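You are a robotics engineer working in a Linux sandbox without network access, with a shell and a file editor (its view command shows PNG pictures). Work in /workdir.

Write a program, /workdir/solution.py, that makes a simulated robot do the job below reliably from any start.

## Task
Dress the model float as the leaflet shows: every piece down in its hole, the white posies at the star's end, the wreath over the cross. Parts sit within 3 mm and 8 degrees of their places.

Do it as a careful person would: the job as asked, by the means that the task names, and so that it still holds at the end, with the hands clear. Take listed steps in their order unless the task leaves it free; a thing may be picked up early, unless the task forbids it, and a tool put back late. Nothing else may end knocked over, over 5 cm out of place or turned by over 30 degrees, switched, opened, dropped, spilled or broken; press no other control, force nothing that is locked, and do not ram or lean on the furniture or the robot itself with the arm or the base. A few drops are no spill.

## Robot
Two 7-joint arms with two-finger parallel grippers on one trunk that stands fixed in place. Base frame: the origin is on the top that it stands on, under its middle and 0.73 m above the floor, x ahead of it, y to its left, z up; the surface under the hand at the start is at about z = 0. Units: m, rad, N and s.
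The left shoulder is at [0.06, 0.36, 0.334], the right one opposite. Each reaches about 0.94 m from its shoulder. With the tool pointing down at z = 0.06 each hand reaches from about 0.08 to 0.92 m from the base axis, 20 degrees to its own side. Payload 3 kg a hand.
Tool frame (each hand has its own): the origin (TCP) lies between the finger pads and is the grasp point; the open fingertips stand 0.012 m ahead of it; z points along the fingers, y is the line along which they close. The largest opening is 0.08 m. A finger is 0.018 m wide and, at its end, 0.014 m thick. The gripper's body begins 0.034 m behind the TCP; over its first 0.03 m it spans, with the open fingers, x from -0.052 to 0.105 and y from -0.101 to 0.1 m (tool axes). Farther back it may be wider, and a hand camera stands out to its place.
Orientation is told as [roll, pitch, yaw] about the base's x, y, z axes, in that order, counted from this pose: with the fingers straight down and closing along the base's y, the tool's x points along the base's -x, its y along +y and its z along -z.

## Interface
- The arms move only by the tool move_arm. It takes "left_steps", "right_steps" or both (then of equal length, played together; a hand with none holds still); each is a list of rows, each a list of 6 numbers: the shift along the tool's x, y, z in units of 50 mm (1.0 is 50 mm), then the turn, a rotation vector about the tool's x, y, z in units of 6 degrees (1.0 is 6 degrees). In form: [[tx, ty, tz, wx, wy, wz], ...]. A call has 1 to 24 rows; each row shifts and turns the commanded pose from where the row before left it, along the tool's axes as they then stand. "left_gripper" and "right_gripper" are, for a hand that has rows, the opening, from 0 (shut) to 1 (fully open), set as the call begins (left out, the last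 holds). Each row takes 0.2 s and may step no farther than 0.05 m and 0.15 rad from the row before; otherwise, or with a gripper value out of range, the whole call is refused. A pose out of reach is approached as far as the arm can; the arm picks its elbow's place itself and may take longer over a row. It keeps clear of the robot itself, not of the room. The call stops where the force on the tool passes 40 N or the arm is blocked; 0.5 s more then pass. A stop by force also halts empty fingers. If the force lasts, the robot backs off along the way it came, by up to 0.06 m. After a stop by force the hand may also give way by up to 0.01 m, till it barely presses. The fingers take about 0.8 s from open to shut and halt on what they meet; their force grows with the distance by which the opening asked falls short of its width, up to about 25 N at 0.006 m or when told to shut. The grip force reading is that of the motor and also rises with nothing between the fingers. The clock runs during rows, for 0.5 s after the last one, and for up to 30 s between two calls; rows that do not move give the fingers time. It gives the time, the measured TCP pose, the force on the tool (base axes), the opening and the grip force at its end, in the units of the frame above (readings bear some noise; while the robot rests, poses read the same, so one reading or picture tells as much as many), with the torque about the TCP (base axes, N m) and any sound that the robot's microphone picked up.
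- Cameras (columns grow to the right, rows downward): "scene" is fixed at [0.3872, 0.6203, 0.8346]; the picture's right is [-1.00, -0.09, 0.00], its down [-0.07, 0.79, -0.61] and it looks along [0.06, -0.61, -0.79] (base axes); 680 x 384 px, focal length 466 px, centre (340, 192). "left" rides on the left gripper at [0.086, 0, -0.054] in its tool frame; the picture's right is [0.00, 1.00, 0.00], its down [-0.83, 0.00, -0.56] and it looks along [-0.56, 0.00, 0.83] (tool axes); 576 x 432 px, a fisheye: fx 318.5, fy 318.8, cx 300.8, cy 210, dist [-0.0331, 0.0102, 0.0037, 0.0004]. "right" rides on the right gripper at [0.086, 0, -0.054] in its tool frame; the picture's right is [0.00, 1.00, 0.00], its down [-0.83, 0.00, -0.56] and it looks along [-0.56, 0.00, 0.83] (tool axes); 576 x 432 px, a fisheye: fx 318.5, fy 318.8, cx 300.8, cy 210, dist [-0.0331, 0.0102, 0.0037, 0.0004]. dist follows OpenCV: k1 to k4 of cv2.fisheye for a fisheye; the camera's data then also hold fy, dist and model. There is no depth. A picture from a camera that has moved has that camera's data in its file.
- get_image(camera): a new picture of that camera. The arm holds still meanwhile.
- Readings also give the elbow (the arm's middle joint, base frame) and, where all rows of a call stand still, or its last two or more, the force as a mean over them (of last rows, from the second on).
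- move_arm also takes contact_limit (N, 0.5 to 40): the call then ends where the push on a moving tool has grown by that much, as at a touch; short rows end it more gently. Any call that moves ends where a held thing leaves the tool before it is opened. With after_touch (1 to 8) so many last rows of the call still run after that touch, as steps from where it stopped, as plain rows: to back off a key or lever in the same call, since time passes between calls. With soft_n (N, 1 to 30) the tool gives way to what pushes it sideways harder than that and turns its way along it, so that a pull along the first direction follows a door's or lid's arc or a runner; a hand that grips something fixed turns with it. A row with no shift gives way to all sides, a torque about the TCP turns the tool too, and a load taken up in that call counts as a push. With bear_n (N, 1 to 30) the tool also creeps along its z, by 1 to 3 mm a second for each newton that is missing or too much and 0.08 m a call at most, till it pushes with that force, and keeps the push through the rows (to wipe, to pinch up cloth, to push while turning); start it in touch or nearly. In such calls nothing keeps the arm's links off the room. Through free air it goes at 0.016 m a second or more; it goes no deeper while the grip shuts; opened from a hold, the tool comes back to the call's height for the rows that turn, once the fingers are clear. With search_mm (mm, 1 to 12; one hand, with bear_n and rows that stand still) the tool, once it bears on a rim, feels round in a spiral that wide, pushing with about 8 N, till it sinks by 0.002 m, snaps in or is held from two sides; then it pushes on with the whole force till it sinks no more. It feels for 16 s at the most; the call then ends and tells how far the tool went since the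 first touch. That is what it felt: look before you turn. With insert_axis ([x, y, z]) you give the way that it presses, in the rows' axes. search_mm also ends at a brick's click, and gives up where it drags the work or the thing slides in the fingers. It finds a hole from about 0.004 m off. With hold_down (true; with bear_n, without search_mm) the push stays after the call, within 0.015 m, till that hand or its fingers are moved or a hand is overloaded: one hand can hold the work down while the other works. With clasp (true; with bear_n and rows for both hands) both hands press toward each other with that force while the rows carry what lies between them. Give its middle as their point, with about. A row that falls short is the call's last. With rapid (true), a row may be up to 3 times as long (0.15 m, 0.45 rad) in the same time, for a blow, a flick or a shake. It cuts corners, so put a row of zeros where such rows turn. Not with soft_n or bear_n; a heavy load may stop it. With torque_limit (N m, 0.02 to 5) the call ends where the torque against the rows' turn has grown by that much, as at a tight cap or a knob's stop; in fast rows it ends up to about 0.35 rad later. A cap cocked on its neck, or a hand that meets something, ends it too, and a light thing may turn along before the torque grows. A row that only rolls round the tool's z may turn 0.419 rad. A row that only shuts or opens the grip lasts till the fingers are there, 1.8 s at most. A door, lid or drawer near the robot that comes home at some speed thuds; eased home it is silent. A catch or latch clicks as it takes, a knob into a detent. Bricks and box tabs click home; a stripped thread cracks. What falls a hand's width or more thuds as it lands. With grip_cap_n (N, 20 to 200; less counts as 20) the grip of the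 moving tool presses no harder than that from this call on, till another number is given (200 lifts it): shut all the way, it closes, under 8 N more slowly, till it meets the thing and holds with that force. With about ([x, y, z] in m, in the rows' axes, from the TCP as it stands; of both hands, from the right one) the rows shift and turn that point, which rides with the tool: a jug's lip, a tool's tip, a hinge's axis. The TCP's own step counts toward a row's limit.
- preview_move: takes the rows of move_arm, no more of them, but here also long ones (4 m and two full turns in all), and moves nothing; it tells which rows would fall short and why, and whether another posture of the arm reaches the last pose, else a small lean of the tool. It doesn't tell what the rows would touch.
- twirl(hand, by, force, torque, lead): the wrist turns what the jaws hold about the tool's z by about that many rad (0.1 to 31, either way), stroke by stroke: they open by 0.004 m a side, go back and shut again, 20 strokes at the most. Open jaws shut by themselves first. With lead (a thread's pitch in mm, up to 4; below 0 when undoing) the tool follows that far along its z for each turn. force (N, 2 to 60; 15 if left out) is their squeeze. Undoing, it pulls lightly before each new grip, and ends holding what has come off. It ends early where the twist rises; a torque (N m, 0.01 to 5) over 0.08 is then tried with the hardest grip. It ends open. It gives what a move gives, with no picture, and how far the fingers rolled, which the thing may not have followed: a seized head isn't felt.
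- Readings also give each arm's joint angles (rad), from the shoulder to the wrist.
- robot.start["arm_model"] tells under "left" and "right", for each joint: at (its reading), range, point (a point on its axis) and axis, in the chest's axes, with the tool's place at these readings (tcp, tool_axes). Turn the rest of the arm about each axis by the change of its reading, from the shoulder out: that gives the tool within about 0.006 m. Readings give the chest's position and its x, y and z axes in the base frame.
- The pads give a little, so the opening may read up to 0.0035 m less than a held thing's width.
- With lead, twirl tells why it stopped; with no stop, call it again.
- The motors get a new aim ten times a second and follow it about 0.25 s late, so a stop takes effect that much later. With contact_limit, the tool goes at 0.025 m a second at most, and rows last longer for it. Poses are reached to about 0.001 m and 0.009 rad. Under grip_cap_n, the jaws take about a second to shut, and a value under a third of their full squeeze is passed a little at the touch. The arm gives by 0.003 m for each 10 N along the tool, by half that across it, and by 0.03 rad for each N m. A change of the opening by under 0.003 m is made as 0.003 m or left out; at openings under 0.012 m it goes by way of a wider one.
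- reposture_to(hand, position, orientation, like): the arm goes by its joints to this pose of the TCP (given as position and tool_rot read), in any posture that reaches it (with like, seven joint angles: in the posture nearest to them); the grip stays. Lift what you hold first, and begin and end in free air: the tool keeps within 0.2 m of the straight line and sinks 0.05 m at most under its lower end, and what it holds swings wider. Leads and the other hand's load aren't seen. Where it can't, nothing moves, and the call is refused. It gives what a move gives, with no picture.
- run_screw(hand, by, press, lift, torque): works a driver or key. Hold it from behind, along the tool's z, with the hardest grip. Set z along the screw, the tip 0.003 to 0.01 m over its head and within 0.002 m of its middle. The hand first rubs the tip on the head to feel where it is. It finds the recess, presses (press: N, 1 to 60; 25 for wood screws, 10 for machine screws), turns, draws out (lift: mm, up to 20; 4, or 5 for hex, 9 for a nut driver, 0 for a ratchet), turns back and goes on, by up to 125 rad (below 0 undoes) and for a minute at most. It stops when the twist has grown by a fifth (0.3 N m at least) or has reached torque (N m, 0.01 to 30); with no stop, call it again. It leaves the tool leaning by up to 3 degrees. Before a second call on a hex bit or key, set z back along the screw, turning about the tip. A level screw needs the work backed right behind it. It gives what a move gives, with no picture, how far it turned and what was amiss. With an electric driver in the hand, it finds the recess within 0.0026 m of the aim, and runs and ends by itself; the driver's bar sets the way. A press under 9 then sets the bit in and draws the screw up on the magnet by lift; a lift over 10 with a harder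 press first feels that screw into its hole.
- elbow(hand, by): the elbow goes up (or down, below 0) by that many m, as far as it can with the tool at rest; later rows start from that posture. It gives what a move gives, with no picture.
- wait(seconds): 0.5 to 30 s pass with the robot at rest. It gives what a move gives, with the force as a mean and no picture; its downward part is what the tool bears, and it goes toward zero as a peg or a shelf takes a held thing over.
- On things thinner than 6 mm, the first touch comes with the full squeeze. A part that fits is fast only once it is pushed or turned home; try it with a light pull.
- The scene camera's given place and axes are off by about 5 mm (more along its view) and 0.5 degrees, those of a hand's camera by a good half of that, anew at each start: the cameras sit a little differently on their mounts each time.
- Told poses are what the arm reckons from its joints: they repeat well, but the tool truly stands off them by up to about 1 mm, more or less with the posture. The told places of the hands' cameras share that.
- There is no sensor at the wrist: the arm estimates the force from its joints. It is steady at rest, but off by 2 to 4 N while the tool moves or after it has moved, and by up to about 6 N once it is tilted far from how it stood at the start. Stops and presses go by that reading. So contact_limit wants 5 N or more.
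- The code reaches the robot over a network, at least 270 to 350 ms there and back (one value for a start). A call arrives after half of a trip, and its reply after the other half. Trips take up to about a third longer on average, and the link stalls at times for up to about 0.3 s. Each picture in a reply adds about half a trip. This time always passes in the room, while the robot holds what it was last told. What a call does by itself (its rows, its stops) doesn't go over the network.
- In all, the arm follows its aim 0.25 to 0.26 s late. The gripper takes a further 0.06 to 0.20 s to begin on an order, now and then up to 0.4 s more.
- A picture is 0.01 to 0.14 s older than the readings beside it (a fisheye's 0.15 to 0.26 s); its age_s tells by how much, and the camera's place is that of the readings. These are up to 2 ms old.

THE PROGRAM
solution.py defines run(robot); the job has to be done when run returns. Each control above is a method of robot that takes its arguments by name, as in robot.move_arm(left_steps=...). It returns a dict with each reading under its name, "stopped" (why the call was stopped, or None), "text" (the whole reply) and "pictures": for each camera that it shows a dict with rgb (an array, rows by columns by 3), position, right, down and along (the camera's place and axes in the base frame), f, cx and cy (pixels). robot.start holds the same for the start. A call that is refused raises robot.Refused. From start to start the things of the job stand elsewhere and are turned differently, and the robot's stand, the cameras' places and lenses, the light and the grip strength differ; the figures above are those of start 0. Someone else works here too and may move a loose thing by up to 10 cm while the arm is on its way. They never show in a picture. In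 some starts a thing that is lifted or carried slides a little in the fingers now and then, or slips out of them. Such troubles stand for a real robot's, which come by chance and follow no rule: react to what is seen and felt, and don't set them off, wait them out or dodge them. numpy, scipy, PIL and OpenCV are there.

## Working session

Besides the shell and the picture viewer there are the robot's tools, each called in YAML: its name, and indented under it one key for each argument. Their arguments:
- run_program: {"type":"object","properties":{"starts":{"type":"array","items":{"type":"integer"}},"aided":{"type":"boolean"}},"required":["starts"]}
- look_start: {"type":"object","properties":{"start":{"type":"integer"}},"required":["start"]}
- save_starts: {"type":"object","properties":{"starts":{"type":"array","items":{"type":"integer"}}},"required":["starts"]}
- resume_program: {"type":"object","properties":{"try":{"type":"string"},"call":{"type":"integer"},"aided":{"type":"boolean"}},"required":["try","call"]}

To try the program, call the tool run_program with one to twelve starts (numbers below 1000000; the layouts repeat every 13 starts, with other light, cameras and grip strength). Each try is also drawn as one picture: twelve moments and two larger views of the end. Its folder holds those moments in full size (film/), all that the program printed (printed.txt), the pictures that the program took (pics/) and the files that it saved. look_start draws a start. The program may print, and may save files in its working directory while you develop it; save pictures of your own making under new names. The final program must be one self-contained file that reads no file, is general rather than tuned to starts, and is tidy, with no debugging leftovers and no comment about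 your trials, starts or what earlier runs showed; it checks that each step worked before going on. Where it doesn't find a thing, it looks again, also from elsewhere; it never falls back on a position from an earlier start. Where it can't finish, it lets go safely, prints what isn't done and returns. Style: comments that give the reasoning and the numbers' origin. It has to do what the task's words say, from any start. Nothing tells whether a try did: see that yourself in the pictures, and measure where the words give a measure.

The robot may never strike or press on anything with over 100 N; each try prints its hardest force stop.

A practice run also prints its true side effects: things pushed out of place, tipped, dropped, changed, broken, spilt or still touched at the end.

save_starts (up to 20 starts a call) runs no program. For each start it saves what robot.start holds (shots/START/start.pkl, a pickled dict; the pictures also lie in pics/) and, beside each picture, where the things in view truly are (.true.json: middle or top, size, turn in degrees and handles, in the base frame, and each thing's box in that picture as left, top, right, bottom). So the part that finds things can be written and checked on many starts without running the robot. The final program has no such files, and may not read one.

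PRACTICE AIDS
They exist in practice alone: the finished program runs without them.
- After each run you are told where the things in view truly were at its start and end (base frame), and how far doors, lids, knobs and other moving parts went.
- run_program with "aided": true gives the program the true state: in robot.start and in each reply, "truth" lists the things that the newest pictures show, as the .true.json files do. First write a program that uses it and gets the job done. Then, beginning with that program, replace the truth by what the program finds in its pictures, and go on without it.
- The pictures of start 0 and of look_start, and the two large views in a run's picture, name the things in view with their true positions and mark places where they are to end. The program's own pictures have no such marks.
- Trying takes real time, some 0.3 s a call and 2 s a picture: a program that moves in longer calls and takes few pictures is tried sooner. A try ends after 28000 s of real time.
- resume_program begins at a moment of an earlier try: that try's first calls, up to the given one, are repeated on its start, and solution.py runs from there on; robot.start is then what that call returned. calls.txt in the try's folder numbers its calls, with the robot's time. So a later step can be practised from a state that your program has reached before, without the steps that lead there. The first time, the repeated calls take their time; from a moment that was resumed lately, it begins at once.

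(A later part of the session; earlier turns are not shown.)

```bash
cd /workdir; export OMP_NUM_THREADS=1 OPENBLAS_NUM_THREADS=1; grep -h 'sear=' runs/015_*/log.txt | sed -E 's/ q \[[^]]*\]//' | cut -c1-330; awk '/\[224\]/{f=1} f{print; n++} n>46{exit}' runs/015_start5/log.txt | grep -v 'confirm board' | sed -E 's/ q \[[^]]*\]//' | cut -c1-150
```

```text
    [1312] t2933 r move n3 bear=8 sear=4 [419.2  69.9 125.2] F [ 2. -0.  1.] w27.7 stopped in row 3 (right hand): it sank and bears again, or is held from two sides e 
    [1405] t3094 r move n3 bear=8 sear=4 [339.4  27.7 129.8] F [ 0. -0. -0.] w27.8 stopped in row 3 (right hand): it sank and bears again, or is held from two sides e 
    [5114] t10631 r move n3 bear=8 sear=4 [430.3  13.5 127.1] F [-6. -7. 12.] w52.2  ] 
    [5396] t11276 r move n3 bear=8 sear=4 [415.8 -66.  138.9] F [ 0. -0.  0.] w18.9 stopped in row 3 (right hand): it sank and bears again, or is held from two sides e 
    [692] t1421 r move n3 bear=8 sear=4 [463.8   8.5 139.9] F [-1. -2.  1.] w18.6 stopped in row 3 (right hand): it sank and bears again, or is held from two sides e 
    [741] t1516 r move n3 bear=8 sear=4 [ 391.8 -116.   138.6] F [0. 1. 0.] w19.5 stopped in row 3 (right hand): it sank and bears again, or is held from two sides e 
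    [244] t534 r move n3 bear=8 sear=4 [382.8 -37.4 134.9] F [ 2. -4. 10.] w53.0  ] 
    [481] t1009 r move n3 bear=8 sear=4 [378.7 -32.1 150. ] F [-0.  0.  8.] w51.7  ] 
    [536] t1126 r move n3 bear=8 sear=4 [377.2 -35.8 148.1] F [ 5.  0. 10.] w52.0  ] 
    [548] t1161 r move n3 bear=8 sear=4 [378.5 -33.4 147.4] F [ 2. -3.  7.] w52.0  ] 
    [663] t1390 r move n3 bear=8 sear=4 [305.3 -55.  138.6] F [-2.  1.  7.] w18.0  ] 
    [224] t484 r move n18 grip=1.0 [ 455.3 -626.1  135.4] F [ 0.  0. -0.] w80.0   
    [225] look right v059
      fit measure mound n122 s0.58 w0.58 d[ 2.3 -4.7  0. ] r[ 0.  -0.  -0.9] 
  chose <mound [ 468. -630.   20.] right head14 m9.0 tilt0 op61 sk0 ptilt0> 1.4s
    [227] t488 r move n6 grip=0.76 [ 468.8 -630.7   80.3] F [ 0. -1.  1.] w61.0   
    [228] look right v060
      fit measure mound n167 s0.52 w0.52 d[-0.5 -0.1  0. ] r[-0.  -0.  -1.9] 
    [229] t492 r move n4 cont=6 [ 467.7 -630.1   26.5] F [ 1. -2.  0.] w61.0   
    [230] t494 r move n1 grip=0.0 [ 467.6 -630.1   26.6] F [ 1. -2.  0.] w53.0   
    [231] t496 r move n6 [ 467.4 -629.9   56.7] F [ 0. -3.  1.] w53.0   
    [232] look right v061
      fit find_load mound n191 s0.53 w0.51 d[-0.3 -1.1 -0.1] r[-0.3 -0.8 -3.5] 
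      load mound [-0.1 -1.2 14.7] [ 0.02  0.   -1.  ] s0.53
> seat right mound@[0. 0.] 
    [234] t504 r move n24 [ 446.7 -123.6  218.2] F [ 1. -1.  1.] w53.0   
    [236] t506 r move n5 [380.3 -48.6 222.8] F [ 1. -0.  0.] w53.0   
    [237] look right v062
      fit find_load mound n190 s0.54 w0.48 d[-0.4 -0.9 -0.4] r[ 0.9 -0.7 -2. ] 
      load mound [ 0.6  0.2 15.1] [ 0.03  0.01 -1.  ] s0.54
      fit confirm float n313 s0.86 w0.84 d[1.1 1.  0. ] r[-0.   0.   0.6] true-err [-1.  -2.1  0. ]
    [239] t511 r move n8 [384.  -37.  154.6] F [ 1. -1.  1.] w53.0   
    [240] look right v063
      fit find_load mound n193 s0.54 w0.53 d[-0.9 -0.5  0.4] r[ 1.6 -0.1 -2.7] 
      load mound [ 0.3  0.8 14.2] [ 0.03 -0.   -1.  ] s0.54
      fit confirm float n378 s0.76 w0.75 d[-0.   0.3  0. ] r[-0.  0. -0.] true-err [-1.1 -1.7  0. ]
    [241] t514 r move n2 cont=6 [383.8 -37.7 138.4] F [ 1. -1.  0.] w53.0   
    [242] look right v064
      fit find_load mound n189 s0.48 w0.49 d[-0.6  0.2  0.4] r[ 1.6  0.5 -2.9] 
      load mound [-0.4  0.8 14.1] [ 0.03 -0.01 -1.  ] s0.48
      fit confirm float n376 s0.75 w0.74 d[ 0.3 -0.1  0. ] r[-0.  0.  0.] true-err [-0.7 -1.8  0. ]
    [243] t517 r move n6 cont=6 [384.  -37.4 134.9] F [ 0. -1.  1.] w53.0 stopped in row 4 (right hand): TOUCH  
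    [244] t534 r move n3 bear=8 sear=4 [382.8 -37.4 134.9] F [ 2. -4. 10.] w53.0  ] 
    [245] look right v065
      fit find_load mound n187 s0.48 w0.47 d[-0.7 -0.3  0.5] r[ 0.5 -0.7 -1.3] 
      load mound [ 0.2  0.6 14.1] [ 0.02  0.01 -1.  ] s0.48
    [246] t537 r move n6 [381.9 -37.8 163. ] F [-1. -0.  2.] w53.0   
PRINT Setback: the mound doesn't go into its place.
> seat right mound@[0. 0.] 
    [248] t540 r move n8 [381.2 -46.6 222.3] F [ 2. -1. -0.] w53.0   
    [249] look right v066
```

```bash
cd /workdir && ls && wc -l src/*.py && cat build.sh
```

```text
build.sh
dev
lib.py
pics
runs
shots
show_truth.py
solution.py
src
start0
    95 src/10_geometry.py
   222 src/20_models.py
   236 src/30_seeing.py
   131 src/45_clearance.py
   202 src/47_finding.py
   246 src/48_scene.py
   168 src/50_arms.py
   421 src/60_plans.py
   450 src/70_job.py
  2171 total
#!/bin/bash
cd /workdir; cat src/[0-9]*.py > lib.py
if [ "$1" = final ]; then cp lib.py solution.py; elif [ -n "$1" ]; then cat lib.py dev/hook.py > solution.py; [ -f "$1" ] && cat "$1" >> solution.py; fi; true
```

```bash
cd /workdir && cat src/10_geometry.py src/20_models.py
```

```text
"""Dress the model float in the order of its leaflet.

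The hand cameras find the float, the two boards and every piece by fitting
solid models of them to the pictures. Each piece is taken with a grip that
clears its neighbours, passed to the other hand if it lay on its side, measured
in the fingers, pushed into its hole and looked at again.

Lengths are metres, except in the models, which are written in millimetres.
A pose is a 4 x 4 matrix.
"""
import contextlib
import copy
import itertools

import cv2
import numpy as np
from scipy.spatial import ConvexHull
from scipy.spatial.transform import Rotation

MM = 0.001
DEG = np.pi / 180
UP = np.array([0.0, 0.0, 1.0])
OPEN = 0.08  # the largest opening
RANDOM = np.random.default_rng(0)
FINGERS_DOWN = np.diag([-1.0, 1.0, -1.0])  # the tool's axes at roll = pitch = yaw = 0


# ---------------------------------------------------------------- poses

def rot(vector):
    return Rotation.from_rotvec(vector).as_matrix()


def turn_of(matrix):
    return Rotation.from_matrix(matrix).as_rotvec()


def unit(v):
    return v / (np.linalg.norm(v, axis=-1, keepdims=True) + 1e-12)


def pose(place=(0, 0, 0), axes=np.eye(3)):
    """One pose, or a stack of them if places or axes come as stacks."""
    place, axes = np.asarray(place, float), np.asarray(axes, float)
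    out = np.zeros(np.broadcast_shapes(place.shape[:-1], axes.shape[:-2]) + (4, 4))
    out[..., :3, :3], out[..., :3, 3], out[..., 3, 3] = axes, place, 1
    return out


def flat_pose(x, y, z, yaw):
    return pose((x, y, z), rot(UP * yaw))


def inv(T):
    axes = np.swapaxes(T[..., :3, :3], -1, -2)
    return pose(-(axes @ T[..., :3, 3:])[..., 0], axes)


def carry(T, points):
    """The points, given in the frame T, in the frame that T is given in."""
    return points @ np.swapaxes(T[..., :3, :3], -1, -2) + T[..., None, :3, 3]


def spot(T, point):
    return T[..., :3, :3] @ np.asarray(point, float) + T[..., :3, 3]


def shifted(T, by):
    return pose(by) @ T


def raised(T, by):
    return shifted(T, UP * by)


def angle(a, b):
    return np.arccos(np.clip(np.sum(unit(a) * unit(b), axis=-1), -1, 1))


def swing(a, b):
    """The shortest rotation that brings direction a onto direction b."""
    return rot(unit(np.cross(a, b + np.array([1e-6, 2e-6, 0]))) * angle(a, b)[..., None])


def turned_like(goal, T, turns):
    """The goal, spun about its z as near to T as a thing with so many like turns (0: a round one) allows."""
    change = inv(goal) @ T
    spin = np.arctan2(change[1, 0] - change[0, 1], change[0, 0] + change[1, 1])
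    return goal @ flat_pose(0, 0, 0, np.round(spin * turns / (2 * np.pi)) * 2 * np.pi / turns if turns else spin)


def between(A, B, share):
    turn = rot(turn_of(B[:3, :3] @ A[:3, :3].T) * share)
    return pose(A[:3, 3] + share * (B[:3, 3] - A[:3, 3]), turn @ A[:3, :3])


# ---------------------------------------------------------------- solid models

# Each material's colour in hand camera pictures, as logarithms relative to the table's colour:
# the means of red/green, blue/green and brightness, their spreads, and the slopes of
# red/green with blue/green, red/green with brightness and blue/green with brightness.
COLOURS = {
    "table": (-0.01, 0.00, -0.10, 0.019, 0.024, 0.36, 0.11, 0.00, 0.05),
    "floor": (0.22, -0.11, 0.02, 0.021, 0.032, 0.24, -0.18, -0.04, 0.16),
    "board": (0.37, -0.24, -0.42, 0.026, 0.036, 0.32, -0.10, -0.05, 0.04),
    "deck": (0.49, -0.22, -0.59, 0.029, 0.077, 0.28, -0.41, -0.02, 0.24),
    "tier": (0.26, -0.36, -0.10, 0.019, 0.045, 0.25, -0.10, -0.03, 0.16),
    "band": (0.35, -0.70, -0.71, 0.037, 0.149, 0.34, -0.17, -0.10, 0.51),
    "skirt": (0.76, 0.12, -1.32, 0.069, 0.055, 0.27, 0.41, -0.13, 0.15),
    "hole": (0.44, -0.61, -1.62, 0.141, 0.437, 0.53, -0.10, -0.16, -0.12),
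    "gold": (0.35, -0.75, -0.55, 0.058, 0.209, 0.38, -0.13, -0.13, 0.38),
    "amber": (0.50, -0.68, -0.69, 0.038, 0.311, 0.27, -0.19, -0.03, 0.70),
    "pink": (0.75, 0.38, -0.29, 0.040, 0.047, 0.32, 0.97, -0.16, 0.08),
    "white": (0.13, 0.07, 0.05, 0.028, 0.033, 0.34, -0.20, -0.04, 0.10),
    "silver": (0.13, 0.06, -0.10, 0.033, 0.040, 0.40, -0.20, -0.04, 0.10),
    "leaf": (0.10, 0.00, -1.00, 0.150, 0.100, 0.40, 0.00, 0.00, 0.00),
    "wax": (0.20, -0.16, -0.04, 0.027, 0.030, 0.31, -0.10, -0.11, 0.14),
    "red": (1.20, 0.18, -0.75, 0.063, 0.035, 0.30, 0.82, -0.15, 0.10),
    "yellow": (0.33, -0.94, -0.41, 0.022, 0.120, 0.28, -0.04, -0.06, 0.30),
    "walnut": (0.45, -0.19, -1.09, 0.059, 0.114, 0.33, -0.55, -0.04, 0.30),
}
MATERIAL = {name: i for i, name in enumerate([*COLOURS, "paper", "robot", "anything"])}
# How far (mm) petals, studs, facets and fringes stand off the models' outlines; other materials are true to 0.3 mm.
ROUGHNESS = {"red": 1.0, "pink": 1.0, "white": 0.8, "leaf": 1.0, "yellow": 0.6, "amber": 0.8, "skirt": 2.5}


def box(material, x, y, z):
    """x and y are ranges or half widths, z is a range."""
    x, y = [(-v, v) if np.isscalar(v) else v for v in (x, y)]
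    return material, np.array(list(itertools.product(x, y, z)), float)


def lathe(material, profile, at=(0, 0), sides=16):
    """A convex turned body from its (height, radius) outline."""
    a = np.arange(sides) * 2 * np.pi / sides
    grow = 2 / (1 + np.cos(np.pi / sides))  # the polygon straddles the true circle
    return material, np.array([(at[0] + grow * r * c, at[1] + grow * r * s, z)
                               for z, r in profile for c, s in zip(np.cos(a), np.sin(a))])


def loft(material, layers):
    """A convex body through rectangles, each (height, half x, half y)."""
    return material, np.array([(*corner, z) for z, x, y in layers for corner in four(x, y)], float)


def four(x, y):
    return [(sx * x, sy * y) for sy in (-1, 1) for sx in (-1, 1)]


def round_hole(x, y, z, radius):
    """A hole is drawn as a dark skin on the face that it is in."""
    return lathe("hole", [(z - 0.02, radius), (z + 0.02, radius)], (x, y), 12)


def square_hole(x, y, z, half_x, half_y):
    return box("hole", (x - half_x, x + half_x), (y - half_y, y + half_y), (z - 0.02, z + 0.02))


def all_round(count):
    """Directions spread evenly over a sphere, along a golden-angle spiral."""
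    z, a = np.linspace(-1, 1, count), np.arange(count) * 2.39996
    return np.stack([np.sqrt(1 - z * z) * np.cos(a), np.sqrt(1 - z * z) * np.sin(a), z], 1)


SIDES = all_round(90)


class Model:
    """A thing made of convex solids. With a spacing (mm), it also gets the points that finding it needs."""

    def __init__(self, solids, spacing=4):
        planes, starts, edges, facets = [], [], [], []
        for index, (material, corners) in enumerate(solids):
            hull = ConvexHull(corners * MM)
            starts.append(sum(len(p) for p in planes))
            planes.append(np.unique(hull.equations.round(7), axis=0))
            for face, (triangle, others) in enumerate(zip(hull.simplices, hull.neighbors)):
                normal = hull.equations[face, :3]
                facets.append((*hull.points[triangle], normal, [index] * 3))
                for k, other in enumerate(others):
                    if face < other and normal @ hull.equations[other, :3] < 0.99999:
                        edges.append((*hull.points[np.delete(triangle, k)], normal, hull.equations[other, :3],
                                      [ROUGHNESS.get(material, 0.3) * MM] * 3))
        self.planes, self.starts, self.edges = np.vstack(planes), np.array(starts), np.array(edges)
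        self.materials = np.array([MATERIAL[name] for name, _ in solids])
        self.corners = np.vstack([corners for _, corners in solids]) * MM
        self.centre = (self.corners.min(0) + self.corners.max(0)) / 2
        self.radius = np.linalg.norm(self.corners - self.centre, axis=1).max()
        if spacing:
            self.sample_skin(np.array(facets, float), 240 if self.radius < 0.1 else 2000)
            self.sample_edges(spacing * MM)
            self.find_rests()

    def sample_skin(self, facets, count):
        """Points spread evenly over the outer skin, and the area that each shows toward each of SIDES."""
        random = np.random.default_rng(0)
        area = np.linalg.norm(np.cross(facets[:, 1] - facets[:, 0], facets[:, 2] - facets[:, 0]), axis=1) / 2
        chosen = facets[random.choice(len(facets), 4 * count, p=area / area.sum())]
        points = np.einsum("ni,nij->nj", random.dirichlet(np.ones(3), len(chosen)), chosen[:, :3])
        outer = self.distance(points + chosen[:, 3] * 0.1 * MM) > 0
        self.skin, chosen = points[outer][:count], chosen[outer][:count]
        self.skin_materials = self.materials[chosen[:, 4, 0].astype(int)]
        self.shown = np.maximum(SIDES @ chosen[:, 3].T, 0) * area.sum() * outer.mean() / count
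        for shown, side in zip(self.shown, SIDES):
            eye = self.centre + side * 8 * self.radius
            shown *= self.cast(np.eye(4), eye, unit(self.skin - eye))[0] > np.linalg.norm(self.skin - eye, axis=1) - MM

    def sample_edges(self, spacing):
        """Points along the edges, for clearances; of those in one cell the outermost stays."""
        points = np.vstack([np.linspace(a, b, int(np.linalg.norm(b - a) / spacing) + 2) for a, b in self.edges[:, :2]])
        points = points[np.argsort(-np.linalg.norm(points - self.centre, axis=1))]
        points = points[self.distance(points) > -0.3 * MM]
        self.cloud = points[np.unique(np.floor(points / spacing), axis=0, return_index=True)[1]]

    def find_rests(self):
        """The poses in which it can lie on a level face with its centre over the origin; the first is in a hole."""
        faces, weight = ConvexHull(self.corners).equations, self.skin.mean(0) * (0, 0, 1)
        height = -(faces[:, :3] @ weight + faces[:, 3])
        feet = weight + faces[:, :3] * height[:, None]
        stable = np.flatnonzero((feet @ faces[:, :3].T + faces[:, 3]).max(1) < 1e-6)
        alike = np.round(np.stack([faces[stable, 2] * 20, height[stable] / MM / 2], 1))
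        faces = faces[stable[np.unique(alike, axis=0, return_index=True)[1]]]
        rests = pose(np.outer(-faces[:, 3], UP), swing(faces[:, :3], -UP))
        self.rests = np.concatenate([np.eye(4)[None], shifted(rests, spot(rests, self.centre) * (-1, -1, 0))])

    def distance(self, points):
        """At most the distance from the model; below zero inside it."""
        outside = points @ self.planes[:, :3].T + self.planes[:, 3]
        return np.maximum.reduceat(outside, self.starts, axis=-1).min(-1)

    def tops(self, T, xy):
        """The model's highest point over each place, -inf where it isn't."""
        normals = self.planes[:, :3] @ T[:3, :3].T
        slope = np.where(np.abs(normals[:, 2]) < 1e-6, 1e-6, normals[:, 2])
        meet = (-(xy @ normals[:, :2].T + self.planes[:, 3] - normals @ T[:3, 3]) / slope).astype(np.float32)
        top = np.minimum.reduceat(np.where(slope > 0, meet, np.inf), self.starts, axis=1)
        bottom = np.maximum.reduceat(np.where(slope < 0, meet, -np.inf), self.starts, axis=1)
        return np.where(top >= bottom, top, -np.inf).max(1)

    def cast(self, T, origin, rays):
        """How far each ray goes till it meets the model at pose T, and the material there."""
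        origin, rays = spot(inv(T), origin), rays @ T[:3, :3]
        depth, material = np.full(len(rays), np.inf), np.full(len(rays), -1)
        to_centre = self.centre - origin
        near = np.flatnonzero((rays @ to_centre) ** 2 > to_centre @ to_centre - self.radius ** 2)
        height = (self.planes[:, :3] @ origin + self.planes[:, 3]).astype(np.float32)
        for part in np.array_split(near, 1 + len(near) * len(height) // 400000):
            slope = (rays[part] @ self.planes[:, :3].T + 1e-12).astype(np.float32)
            meet = -height / slope
            enter = np.maximum.reduceat(np.where(slope < 0, meet, -np.inf), self.starts, axis=1)
            leave = np.minimum.reduceat(np.where(slope > 0, meet, np.inf), self.starts, axis=1)
            enter[(enter > leave) | (enter < 0)] = np.inf
            depth[part], material[part] = enter.min(1), self.materials[enter.argmin(1)]
        return depth, np.where(np.isfinite(depth), material, -1)


# All sizes are the kit's own, measured from hand camera pictures of its parts.
# The float's frame lies on the table under its middle; the star's end, which
# has the knocker's slot, is at -y.
DECK, TIER, BOARD_TOP = 80, 108, 20
LANTERN_HOLES, POSY_HOLES, STICK_HOLES, SLOT = four(83, 127), four(83, 46), four(34, 72), (0, -127)
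FLOAT = Model(
    [box("skirt", 102, 147, (0, 58)), box("band", 105, 150, (58, DECK - 0.3)), box("deck", 105, 150, (DECK - 0.3, DECK)),
     box("band", 56, 95, (DECK, TIER - 0.3)), box("tier", 56, 95, (TIER - 0.3, TIER)),
     square_hole(0, 0, TIER, 9.5, 9.5), square_hole(*SLOT, DECK, 9.5, 4.5)]
    + [round_hole(x, y, DECK, 4.8) for x, y in LANTERN_HOLES + POSY_HOLES]
    + [round_hole(x, y, TIER, 4.8) for x, y in STICK_HOLES], spacing=6)
BOARD = Model([box("board", 90, 140, (0, BOARD_TOP))], spacing=6)
BOARD_HOLES = [(x, y) for x in (-62, 0, 62) for y in (-102, -34, 34, 102)]
# The leaflet, an A3 card, leans back by 30 degrees over its folded foot; its frame lies in the middle of the fold.
LEAFLET = Model([("paper", np.array([(x, y, z) for x in (-212, 212) for y, z in ((0, 0), (150, 260), (153, 258), (3, 0))], float)),
                 box("paper", 212, (0, 190), (0, 1))], spacing=8)
# The robot's own fixed parts in the base frame: the trunk's post with its foot and plate, and the arms' feet.
STAND_SOLIDS = [lathe("robot", [(0, 50), (60, 50)], (10, 3)), box("robot", (-65, 65), 35, (60, 130)),
                lathe("robot", [(130, 26), (900, 26)])] + [solid for y in (-360, 360) for solid in (
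                    box("robot", (-60, 80), (y - 92, y + 92), (0, 25)), box("robot", (-90, 60), (y - 70, y + 70), (25, 110)),
                    lathe("robot", [(0, 73), (30, 73), (140, 58)], (60, y)), lathe("robot", [(140, 58), (390, 58)], (60, y)))]
STAND = Model(STAND_SOLIDS, spacing=None)

# A piece's frame has z along its axis and its origin where it rests on the
# face that it is stuck into; its pin is below that.
PIN = [(-12, 2.5), (-10, 4), (0, 4)]


def posy(colour):
    return Model([lathe("silver", PIN), lathe(colour, [(0, 10.7), (3, 10.7), (8, 6)]),
                  lathe(colour, [(8, 6), (13, 11), (26, 11), (30, 8.5)]), lathe(colour, [(30, 8.5), (35, 11.5)]),
                  lathe("leaf", [(35, 12), (37, 12)]), lathe(colour, [(37, 11.5), (40, 14), (46, 14), (48.5, 10)]),
                  lathe(colour, [(48.5, 8), (51, 9.5), (55, 9), (58.5, 4)])])


MODELS = {
    "mound": Model([box("red", 8.8, 8.8, (-12, 0)),
                    lathe("red", [(0, 26.5), (8, 27), (16, 23.3), (23, 17.5), (28.5, 10.5)]), square_hole(0, 0, 28.5, 6.4, 6.4)]),
    "knocker": Model([box("gold", 8.8, 3.8, (-12, 0)), box("walnut", 21, 9, (0, 5)),
                      loft("gold", [(5, 18.3, 6), (13, 18.3, 6), (15.5, 14.5, 6), (18.4, 7, 6)]),
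                      loft("gold", [(18.4, 7, 6), (25, 6.5, 6), (28, 3.5, 6)])]),
    "candlestick": Model([lathe("gold", PIN), lathe("gold", [(0, 11.6), (4, 11.6), (9, 4.5)]),
                          lathe("gold", [(9, 4.5), (12, 7.4), (18, 4)]),
                          lathe("gold", [(18, 4), (23.4, 9.3), (40, 9.3)]), round_hole(0, 0, 40, 7.1)]),
    "white posy": posy("white"),
    "pink posy": posy("pink"),
    "lantern": Model([lathe("silver", PIN), lathe("silver", [(0, 12), (3, 12), (9, 4.5)]),
                      lathe("silver", [(9, 4.5), (20, 4.5)]), lathe("silver", [(20, 4.5), (24.7, 12.8), (27, 12.8)]),
                      lathe("amber", [(27, 12.3), (56, 12.3)]), lathe("silver", [(56, 14.2), (61, 14.2), (71, 2.3)]),
                      lathe("silver", [(71, 2), (75, 3.2), (79, 0.6)], sides=8)]),
    "taper": Model([lathe("wax", [(-14, 4.3), (-12, 6), (43.5, 6), (45.5, 4)])]),
    "cross": Model([box("walnut", 6, 6, (-14, 112)), box("walnut", 49, 6, (80, 92)),
                    loft("gold", [(111, 6.5, 6.5), (118, 6.5, 6.5), (126, 2, 2)])]
                   + [box("gold", (s * 49, s * 54), 6.5, (79.5, 92.5)) for s in (-1, 1)]
                   + [box("white", (s * 28, s * 40), 7, (80, 93)) for s in (-1, 1)]
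                   + [box("white", (s * 28, s * 40.5), (t * 6, t * 7), (35, 80)) for s, t in four(1, 1)]),
    "wreath": Model([lathe("yellow", [(0, 15.3), (14, 15.3)]), lathe("yellow", [(3, 15), (5.5, 19.2), (8.5, 19.2), (11, 15)]),
                     round_hole(0, 0, 0, 9.4), round_hole(0, 0, 14, 9.4)]),
}

TURNS = {kind: {"mound": 4, "knocker": 2, "cross": 2}.get(kind, 0) for kind in MODELS}  # like turns in a circle; 0: round
```

```bash
cd /workdir && cat src/30_seeing.py src/45_clearance.py
```

```text
# ---------------------------------------------------------------- cameras

def gripper_solids(opening):
    """The hand in its tool frame (mm): the robot's data sheet, and side views of one hand by the other."""
    half = opening / MM / 2
    fingers = [box("robot", x, (s * (half + inner), s * (half + outer)), z) for s in (-1, 1)
               for x, inner, outer, z in ((9, 0, 14, (-8, 12)), (10, 4, 22, (-20, -8)), (10.5, 8, 27, (-34, -20)))]
    return fingers + [
        ("robot", np.vstack([loft("robot", [(-34, 18.5, 96), (-41, 20, 101), (-95, 21, 104)])[1],
                             lathe("robot", [(-108, 32)])[1]])),                 # palm
        box("robot", (-53, -20), 19, (-92, -48)),                                # the box on its back
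        ("robot", np.array([(x, y, z) for x, z in ((98, -46), (111, -66), (86, -84), (72, -63)) for y in (-15, 15)], float)),  # camera
        ("robot", np.array([(x, y, z + t) for x, z in ((28, -98), (80, -70)) for y, t in four(7, 8)], float)),  # its stalk
        box("robot", 20, 95, (-140, -108)),                                      # the wrist's handle
        lathe("robot", [(-265, 47), (-108, 47)], sides=8)]                       # wrist


# The camera in the tool frame, from the data sheet: its axes are the picture's right, its down and its view.
CAMERA = pose((0.086, 0, -0.054), rot(turn_of([[0, -0.83, -0.56], [1, 0, 0], [0, -0.56, 0.83]])))


class View:
    """One picture with its fisheye camera."""

    def __init__(self, picture, mount, white, tool, opening, robot_parts=()):
        self.rgb = np.asarray(picture["rgb"])
        axes = np.array([picture["right"], picture["down"], picture["along"]]).T
        self.told = pose(picture["position"], rot(turn_of(axes)))
        self.focal = float(picture["f"]), float(picture["fy"])
        self.middle = float(picture["cx"]), float(picture["cy"])
        self.dist = [float(k) for k in picture["dist"]]
        self.mount, self.white = mount, white  # the arm's own arrays, so what is learnt later holds here too
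        self.tool, self.opening, self.robot_parts = tool, opening, list(robot_parts)
        self.smooth = cv2.GaussianBlur(self.rgb.astype(np.float32), (0, 0), 0.6)

    @property
    def camera(self):
        """The told pose, set right by what is known of the mount's error."""
        return self.told @ self.mount

    @property
    def eye(self):
        return self.camera[:3, 3]

    def bend(self, theta):
        t2, k = theta * theta, self.dist
        return 1 + t2 * (k[0] + t2 * (k[1] + t2 * (k[2] + t2 * k[3])))

    def project(self, points):
        camera = self.camera
        return np.stack(self.image_of(*np.moveaxis((points - camera[:3, 3]) @ camera[:3, :3], -1, 0)), -1)

    def image_of(self, x, y, z):
        """Column and row of a point given in the camera's axes."""
        r = np.sqrt(x * x + y * y) + 1e-12
        theta = np.minimum(np.arctan2(r, z), 1.4)
        scale = theta * self.bend(theta) / r
        return x * scale * self.focal[0] + self.middle[0], y * scale * self.focal[1] + self.middle[1]

    def slopes(self, points):
        """Pixels per metre of a point's movement along each base axis: n x 2 x 3."""
        moved = self.project(points[:, None] + np.eye(3) * 1e-5)
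        return np.swapaxes(moved - self.project(points)[:, None], 1, 2) / 1e-5

    def rays(self, pixels):
        m = (pixels - self.middle) / self.focal
        theta = reach = np.hypot(m[..., 0], m[..., 1]) + 1e-12
        for _ in range(4):
            theta = reach / self.bend(theta)
        local = np.concatenate([m * (np.sin(theta) / reach)[..., None], np.cos(theta)[..., None]], -1)
        return local @ self.camera[:3, :3].T

    def inside(self, pixels, border=3):
        return ((pixels > border) & (pixels < np.array(self.rgb.shape[1::-1]) - 1 - border)).all(-1)

    def behind_hand(self, rays, margin):
        """How far the rays go till they meet this camera's own fingers or palm, grown by the margin."""
        origin, rays = spot(inv(self.tool), self.eye), (rays @ self.tool[:3, :3]).astype(np.float32) + 1e-9
        depth = np.full(len(rays), np.inf)
        for _, corners in gripper_solids(self.opening)[:6] + [box("robot", 21, 103, (-60, -35))]:
            a = (corners.min(0) * MM - margin - origin).astype(np.float32) / rays
            b = (corners.max(0) * MM + margin - origin).astype(np.float32) / rays
            enter, leave = np.minimum(a, b).max(1), np.maximum(a, b).min(1)
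            depth = np.where((enter < leave) & (enter > 0), np.minimum(depth, enter), depth)
        return depth


# ---------------------------------------------------------------- fitting outlines

# How far a fit may move a thing (three shifts, three turns) that rests on a known level, and one that leans on something.
FLAT = np.array([4 * MM, 4 * MM, 1e-6, 1e-6, 1e-6, 10 * DEG])
FREE = np.array([4 * MM] * 3 + [10 * DEG] * 3)


class Thing:
    def __init__(self, kind, model, T, slack=FLAT):
        self.kind, self.model, self.T, self.slack = kind, model, T, slack

    @property
    def centre(self):
        return spot(self.T, self.model.centre)


def outline(view, model, T, others, step):
    """Points (model frame) where the picture must show an edge, with the edge's normal and its roughness in pixels."""
    eye = view.eye
    a, b, n1, n2, rough = np.swapaxes(model.edges, 0, 1)
    to_eye = spot(inv(T), eye) - a
    front1, front2 = (n1 * to_eye).sum(1) > 0, (n2 * to_eye).sum(1) > 0
    drawn = (front1 != front2) | (front1 & ((n1 * n2).sum(1) < 0.75))
    a, b, rough = a[drawn], b[drawn], rough[drawn, 0]
    length = np.linalg.norm(view.project(carry(T, a)) - view.project(carry(T, b)), axis=1)
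    count = np.where(length > 0.7, np.ceil(np.minimum(length, 600) / step), 0).astype(int)
    edge = np.repeat(np.arange(len(a)), count)
    share = (np.arange(len(edge)) - np.repeat(np.cumsum(count) - count, count) + 0.5) / count[edge]
    points = a[edge] + (b - a)[edge] * share[:, None]
    pixels = view.project(carry(T, points))
    along = unit(view.project(carry(T, points + unit(b - a)[edge] * 1e-4)) - pixels)
    keep = view.inside(pixels, 5)
    points, pixels, normals, rough = points[keep], pixels[keep], along[keep, ::-1] * (1, -1), rough[edge[keep]]
    # An edge shows where the two sides of it differ and nothing lies in front of it.
    reach = np.linalg.norm(carry(T, points) - eye, axis=1)
    rays = view.rays(np.vstack([pixels - 0.6 * normals, pixels + 0.6 * normals]))
    depth, material = (v.reshape(2, -1) for v in model.cast(T, eye, rays))
    far = np.minimum(depth, 9)
    keep = (material[0] != material[1]) | (np.abs(far[0] - far[1]) > 5 * MM)
    keep &= (far.max(0) > 0.99 * reach - MM) & (far.min(0) < 1.01 * reach + MM)
    points, pixels, normals, reach, rough = points[keep], pixels[keep], normals[keep], reach[keep], rough[keep]
    rays = view.rays(np.vstack([pixels - 2 * normals, pixels + 2 * normals]))
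    cover = view.behind_hand(rays, 1.2 * MM)
    for other in [*others, *view.robot_parts]:
        cover = np.minimum(cover, other.model.cast(other.T, eye, rays)[0] + 3 * MM)
    keep = np.flatnonzero(cover.reshape(2, -1).min(0) > reach)
    keep = keep[np.unique(np.floor(pixels[keep] / (0.6 * step)), axis=0, return_index=True)[1]]
    return points[keep], normals[keep], (rough * view.focal[0] / reach)[keep]


def find_edges(view, pixels, normals, spread):
    """The offset along each normal to the likeliest colour step within its spread, and how clear that step is (0 to 1)."""
    offsets = np.arange(-2 * spread.max() - 2.5, 2 * spread.max() + 2.6, 0.5)
    along = normals[:, ::-1] * (1, -1)
    line = pixels[:, None] + normals[:, None] * offsets[:, None]
    colour = sum(cv2.remap(view.smooth, (line + side * along[:, None]).astype(np.float32), None, cv2.INTER_CUBIC,
                           borderMode=cv2.BORDER_REPLICATE) for side in (-1, 0, 1)) / 3
    step = np.linalg.norm(colour[:, 2:] - colour[:, :-2], axis=2)
    before, here, after = step[:, :-2], step[:, 1:-1], step[:, 2:]
    # A step of 10 grey levels a pixel stands well over the grain; stronger ones aren't better.
    clear = here ** 2 / (here ** 2 + 10.0 ** 2)
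    far = np.abs(offsets[2:-2]) / spread[:, None]
    merit = clear * here ** 0.3 * np.exp(-0.5 * far ** 2) * ((here >= before) & (here > after) & (far < 3.5))
    at = np.arange(len(pixels)), merit.argmax(1)
    peak = 0.25 * (after - before)[at] / np.maximum((2 * here - before - after)[at], 1e-6)
    return offsets[2:-2][at[1]] + np.clip(peak, -0.25, 0.25), clear[at] * (merit[at] > 0)


def edge_equations(view, points, normals, rough, spread):
    """For outline points in the base frame: their misses, how clear they are, and the misses' slopes with a shift.

    A miss counts in pixels on a smooth edge, and in as much more as a rough one may stand off.
    """
    grain = np.hypot(1, rough)
    miss, clear = find_edges(view, view.project(points), normals, np.hypot(spread, rough))
    return miss / grain, clear, np.einsum("ni,nij->nj", normals, view.slopes(points)) / grain[:, None]


def weight_of(clear):
    """Errors along one outline go together, so a view counts as some 40 points of half a pixel."""
    return clear * min(1.0, 40 / len(clear)) / 0.5 ** 2


def solve_robustly(rows, miss, weight, prior, offset, spread):
    """The step that best removes the misses, with far-off ones discounted."""
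    step = np.zeros(len(prior))
    for scale in (2.0, 1.0, 0.6, 0.6):
        w = weight / (1 + ((miss - rows @ step) / (scale * spread)) ** 2) ** 2
        information = rows.T @ (rows * w[:, None]) + np.diag(prior ** -2.0)
        step = np.linalg.solve(information, rows.T @ (w * miss) - offset / prior ** 2)
    return step


class Fit:
    """The pose at which a model's outline best matches the views.

    The model may leave T by about `slack`: three shifts and three turns in `frame`.
    `support` is the share of the outline that lies on an edge in the pictures, and `weakest`
    that share among the edges that face the worst way: a box that slid along its side keeps the others.
    """

    def __init__(self, model, T, views, slack, frame=None, others=(), spreads=(4, 2, 1.2, 1)):
        frame = pose(spot(T, model.centre)) if frame is None else frame
        self.T, self.support, self.weakest, self.count = T, 0.0, 1.0, 0
        moved = np.zeros(6)
        step = 3 if model.radius < 0.1 else 7
        for spread in spreads:
            parts = []
            for view in views:
                points, normals, rough = outline(view, model, self.T, others, step)
                if len(points) >= 8:
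                    points = carry(self.T, points)
                    miss, clear, slope = edge_equations(view, points, normals, rough, spread)
                    lever = np.cross(points - spot(frame, moved[:3]), slope)
                    parts.append((np.hstack([slope @ frame[:3, :3], lever @ frame[:3, :3]]), miss, weight_of(clear), clear))
            if not parts:
                return
            rows, miss, weight, clear = (np.concatenate(part) for part in zip(*parts))
            change = solve_robustly(rows, miss, weight, slack, moved, spread)
            moved = moved + change
            self.T = frame @ pose(moved[:3], rot(moved[3:])) @ inv(frame) @ T
        on_edge = clear * np.exp(-0.5 * (miss - rows @ change) ** 2)
        facing_way = (unit(rows[:, :2]) @ rot(np.outer(np.arange(0, 180, 15) * DEG, UP))[:, :2, 0].T) ** 4
        self.support, self.count = on_edge.mean(), len(miss)
        self.weakest = ((on_edge @ facing_way + 6) / (facing_way.sum(0) + 6)).min()  # under six points prove nothing


def calibrate(thing, views, mount, others=()):
    """Find a camera's mount error (changed in place) together with the pose of a thing on the table."""
    prior = np.array([4 * MM] * 3 + [0.5 * DEG] * 3 + [0.1, 0.1, 0.3])
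    for spread in (6, 4, 3, 2, 1.5, 1, 1):
        parts = []
        for view in views:
            points, normals, rough = outline(view, thing.model, thing.T, others, 5)
            if len(points) >= 30:
                points, axes = carry(thing.T, points), view.camera[:3, :3]
                miss, clear, slope = edge_equations(view, points, normals, rough, spread)
                yaw = np.cross(points - thing.T[:3, 3], slope)[:, 2:]
                parts.append((np.hstack([-slope @ axes, -np.cross(points - view.eye, slope) @ axes, slope[:, :2], yaw]),
                              miss, 4 * weight_of(clear)))
        if not parts:
            return
        rows, miss, weight = (np.concatenate(part) for part in zip(*parts))
        offset = np.r_[mount[:3, 3], turn_of(mount[:3, :3]), 0, 0, 0]
        change = solve_robustly(rows, miss, weight, prior, offset, spread)
        mount[:] = mount @ pose(change[:3], rot(change[3:6]))
        thing.T = pose(thing.T[:3, 3] + (*change[6:8], 0), rot(UP * change[8]) @ thing.T[:3, :3])


# ---------------------------------------------------------------- keeping clear

class Heights:
    """The height of everything over a square of the table.

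    A hand that is clear of it can come straight down, and go straight up again.
    """

    def __init__(self, things, middle, half, cell):
        self.corner, self.cell, self.grown = np.asarray(middle[:2]) - half, cell, {}
        self.map = np.zeros((int(2 * half / cell),) * 2, np.float32)
        for thing in things:
            corners = (carry(thing.T, thing.model.corners)[:, :2] - self.corner) / cell
            low, high = (np.clip(v, 0, len(self.map)).astype(int) for v in (corners.min(0), corners.max(0) + 2))
            cells = np.mgrid[low[0]:high[0], low[1]:high[1]].reshape(2, -1).T
            for part in np.array_split(cells, 1 + len(cells) * len(thing.model.planes) // 1000000):
                at = tuple(part.T)
                self.map[at] = np.maximum(self.map[at], thing.model.tops(thing.T, self.corner + part * cell))

    def widened(self, margin):
        """The map with everything grown sideways by the margin, or shrunk if that is below 0."""
        reach = int(round(margin / self.cell))
        if reach not in self.grown:
            x, y = np.mgrid[-abs(reach):abs(reach) + 1, -abs(reach):abs(reach) + 1]
            disc = (np.hypot(x, y) <= abs(reach) + 0.3).astype(np.uint8)
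            self.grown[reach] = (cv2.dilate if reach > 0 else cv2.erode)(self.map, disc)
        return self.grown[reach]

    def at_least(self, heights):
        higher = copy.copy(self)
        higher.map, higher.grown = np.maximum(self.map, heights), {}
        return higher

    def along(self, way):
        """The map of the highest thing that is passed on this way from each place."""
        x, y = np.round(way[:2] / self.cell).astype(int).tolist()
        reach = max(abs(x), abs(y))
        line = cv2.line(np.zeros((2 * reach + 1,) * 2, np.uint8), (reach, reach), (reach + y, reach + x), 1)
        return self.at_least(cv2.dilate(self.map, line))

    def cells(self, points):
        cells = np.clip((points[..., :2] - self.corner) / self.cell + 0.5, 0, len(self.map) - 1).astype(np.int32)
        return cells[..., 0], cells[..., 1]

    def room(self, points, margin):
        """How high the points stand over all that lies within the margin of them sideways."""
        return points[..., 2] - self.widened(margin)[self.cells(points)]

    def apart(self, points, height):
        """How far the points lie, sideways, from all that reaches this height."""
        return cv2.distanceTransform((self.map < height).astype(np.uint8), cv2.DIST_L2, 5)[self.cells(points)] * self.cell


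def table_map(things):
    """A coarse map of all that the arms can reach. The robot itself keeps off its stand."""
    return Heights([thing for thing in things if thing.kind != "stand"], (0.3, 0), 0.8, 5 * MM)


def spot_map(things, middle):
    """A fine map, wide enough for a leaning hand."""
    return Heights([KEEP_OUT, *things], middle, 0.24, MM)


def spread_over(solid, spacing):
    """Points on a convex solid's edges and faces, about `spacing` mm apart."""
    hull, points = ConvexHull(solid[1]), []
    for a, b, c in hull.points[hull.simplices]:
        n = int(max(np.linalg.norm(b - a), np.linalg.norm(c - a), np.linalg.norm(c - b)) / spacing * 2) + 1
        i, j = np.triu_indices(n + 1)
        points.append(a + np.outer(i, b - a) / n + np.outer(n - j, c - a) / n)
    points = np.vstack(points)
    points = points[np.argsort(-np.linalg.norm(points - hull.points.mean(0), axis=1))]
    return points[np.unique(np.floor(points / spacing + 0.5), axis=0, return_index=True)[1]] * MM


# Points on the hand: close together near the fingertips, wider apart farther back.
FINGER = np.vstack([spread_over(solid, 3) for solid in gripper_solids(0)[3:6]])
BODY = np.vstack([spread_over(solid, spacing) for solid, spacing in zip(gripper_solids(0)[6:], (6, 5, 6, 5, 16, 25))])
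BODY = BODY[(BODY[:, 2] > -70 * MM) | (np.arange(len(BODY)) % 3 == 0)]
ROUGH_HAND = np.vstack([spread_over(solid, 22) for solid in gripper_solids(OPEN)])
OPEN_HAND = Model(gripper_solids(OPEN), spacing=None)
# The robot's own guard lets no hand into this space round its stand, as preview_move tells.
KEEP_OUT = Thing("guard", Model(STAND_SOLIDS + [lathe("robot", [(0, r), (top, r)], (60, y), 24)
                                                for y in (-360, 360) for r, top in ((104, 153), (68, 390))], spacing=None), np.eye(4))
KEEP_OUT_MAP = table_map([KEEP_OUT])
TALLEST = 0.27  # the leaflet and the cross on the float are 0.263 m high
UNSEEN = table_map([]).at_least(TALLEST)
MARGINS = np.array([1, 2, 3, 4.5, 6, 9]) * MM


def fingers(opening, every=1):
    """Points on both fingers, for one opening or for each of several."""
    side = FINGER[::every] + np.multiply.outer(opening, (0, 0.5, 0))[..., None, :]
    return np.concatenate([side, side * (1, -1, 1)], -2)


def clearance(heights, tools, openings):
    """For each tool pose, the widest of MARGINS that the hand keeps from everything, or 0.

    Fingertips may come within a millimetre of what is under them: heights are the best known sizes.
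    """
    kept, openings = np.zeros(len(tools)), np.broadcast_to(openings, len(tools))
    alive = np.flatnonzero(heights.room(carry(tools, BODY[::9]), MARGINS[0]).min(1) > 0)
    for part in np.array_split(alive, 1 + len(alive) // 100):
        body, tips = (carry(tools[part], points).astype(np.float32) for points in (BODY, fingers(openings[part])))
        for margin in MARGINS:
            clear = heights.room(body, margin).min(1) > min(margin, 6 * MM)
            clear &= heights.room(tips, margin).min(1) > MM
            part, body, tips = part[clear], body[clear], tips[clear]
            kept[part] = margin
    return kept


def leaning(numbers):
    """The hand's axes from the first three numbers of each row: its lean about x and y, and its heading."""
    return rot(numbers[:, :3] * (1, 1, 0)) @ rot(numbers[:, :3] * UP) @ FINGERS_DOWN


def best_of(merit_of, low, high, count=40):
    """Rows of numbers within the bounds, and their merits: the best of many random ones, each bettered in ever smaller steps."""
    low, high = np.array(low), np.array(high)
    rows = RANDOM.uniform(low, high, (2400, len(low)))
    rows = rows[np.argsort(-np.concatenate([merit_of(part) for part in np.array_split(rows, 6)]))[:count]]
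    for spread in 0.09 * 0.78 ** np.arange(10):
        change = RANDOM.normal(size=(10, *rows.shape)) * spread * np.minimum(high - low, 2)
        change[0] = 0
        tries = np.clip(rows + change, low, high)
        merits = merit_of(tries.reshape(-1, len(low))).reshape(10, -1)
        rows = tries[merits.argmax(0), np.arange(count)]
    return rows, merits.max(0)
```

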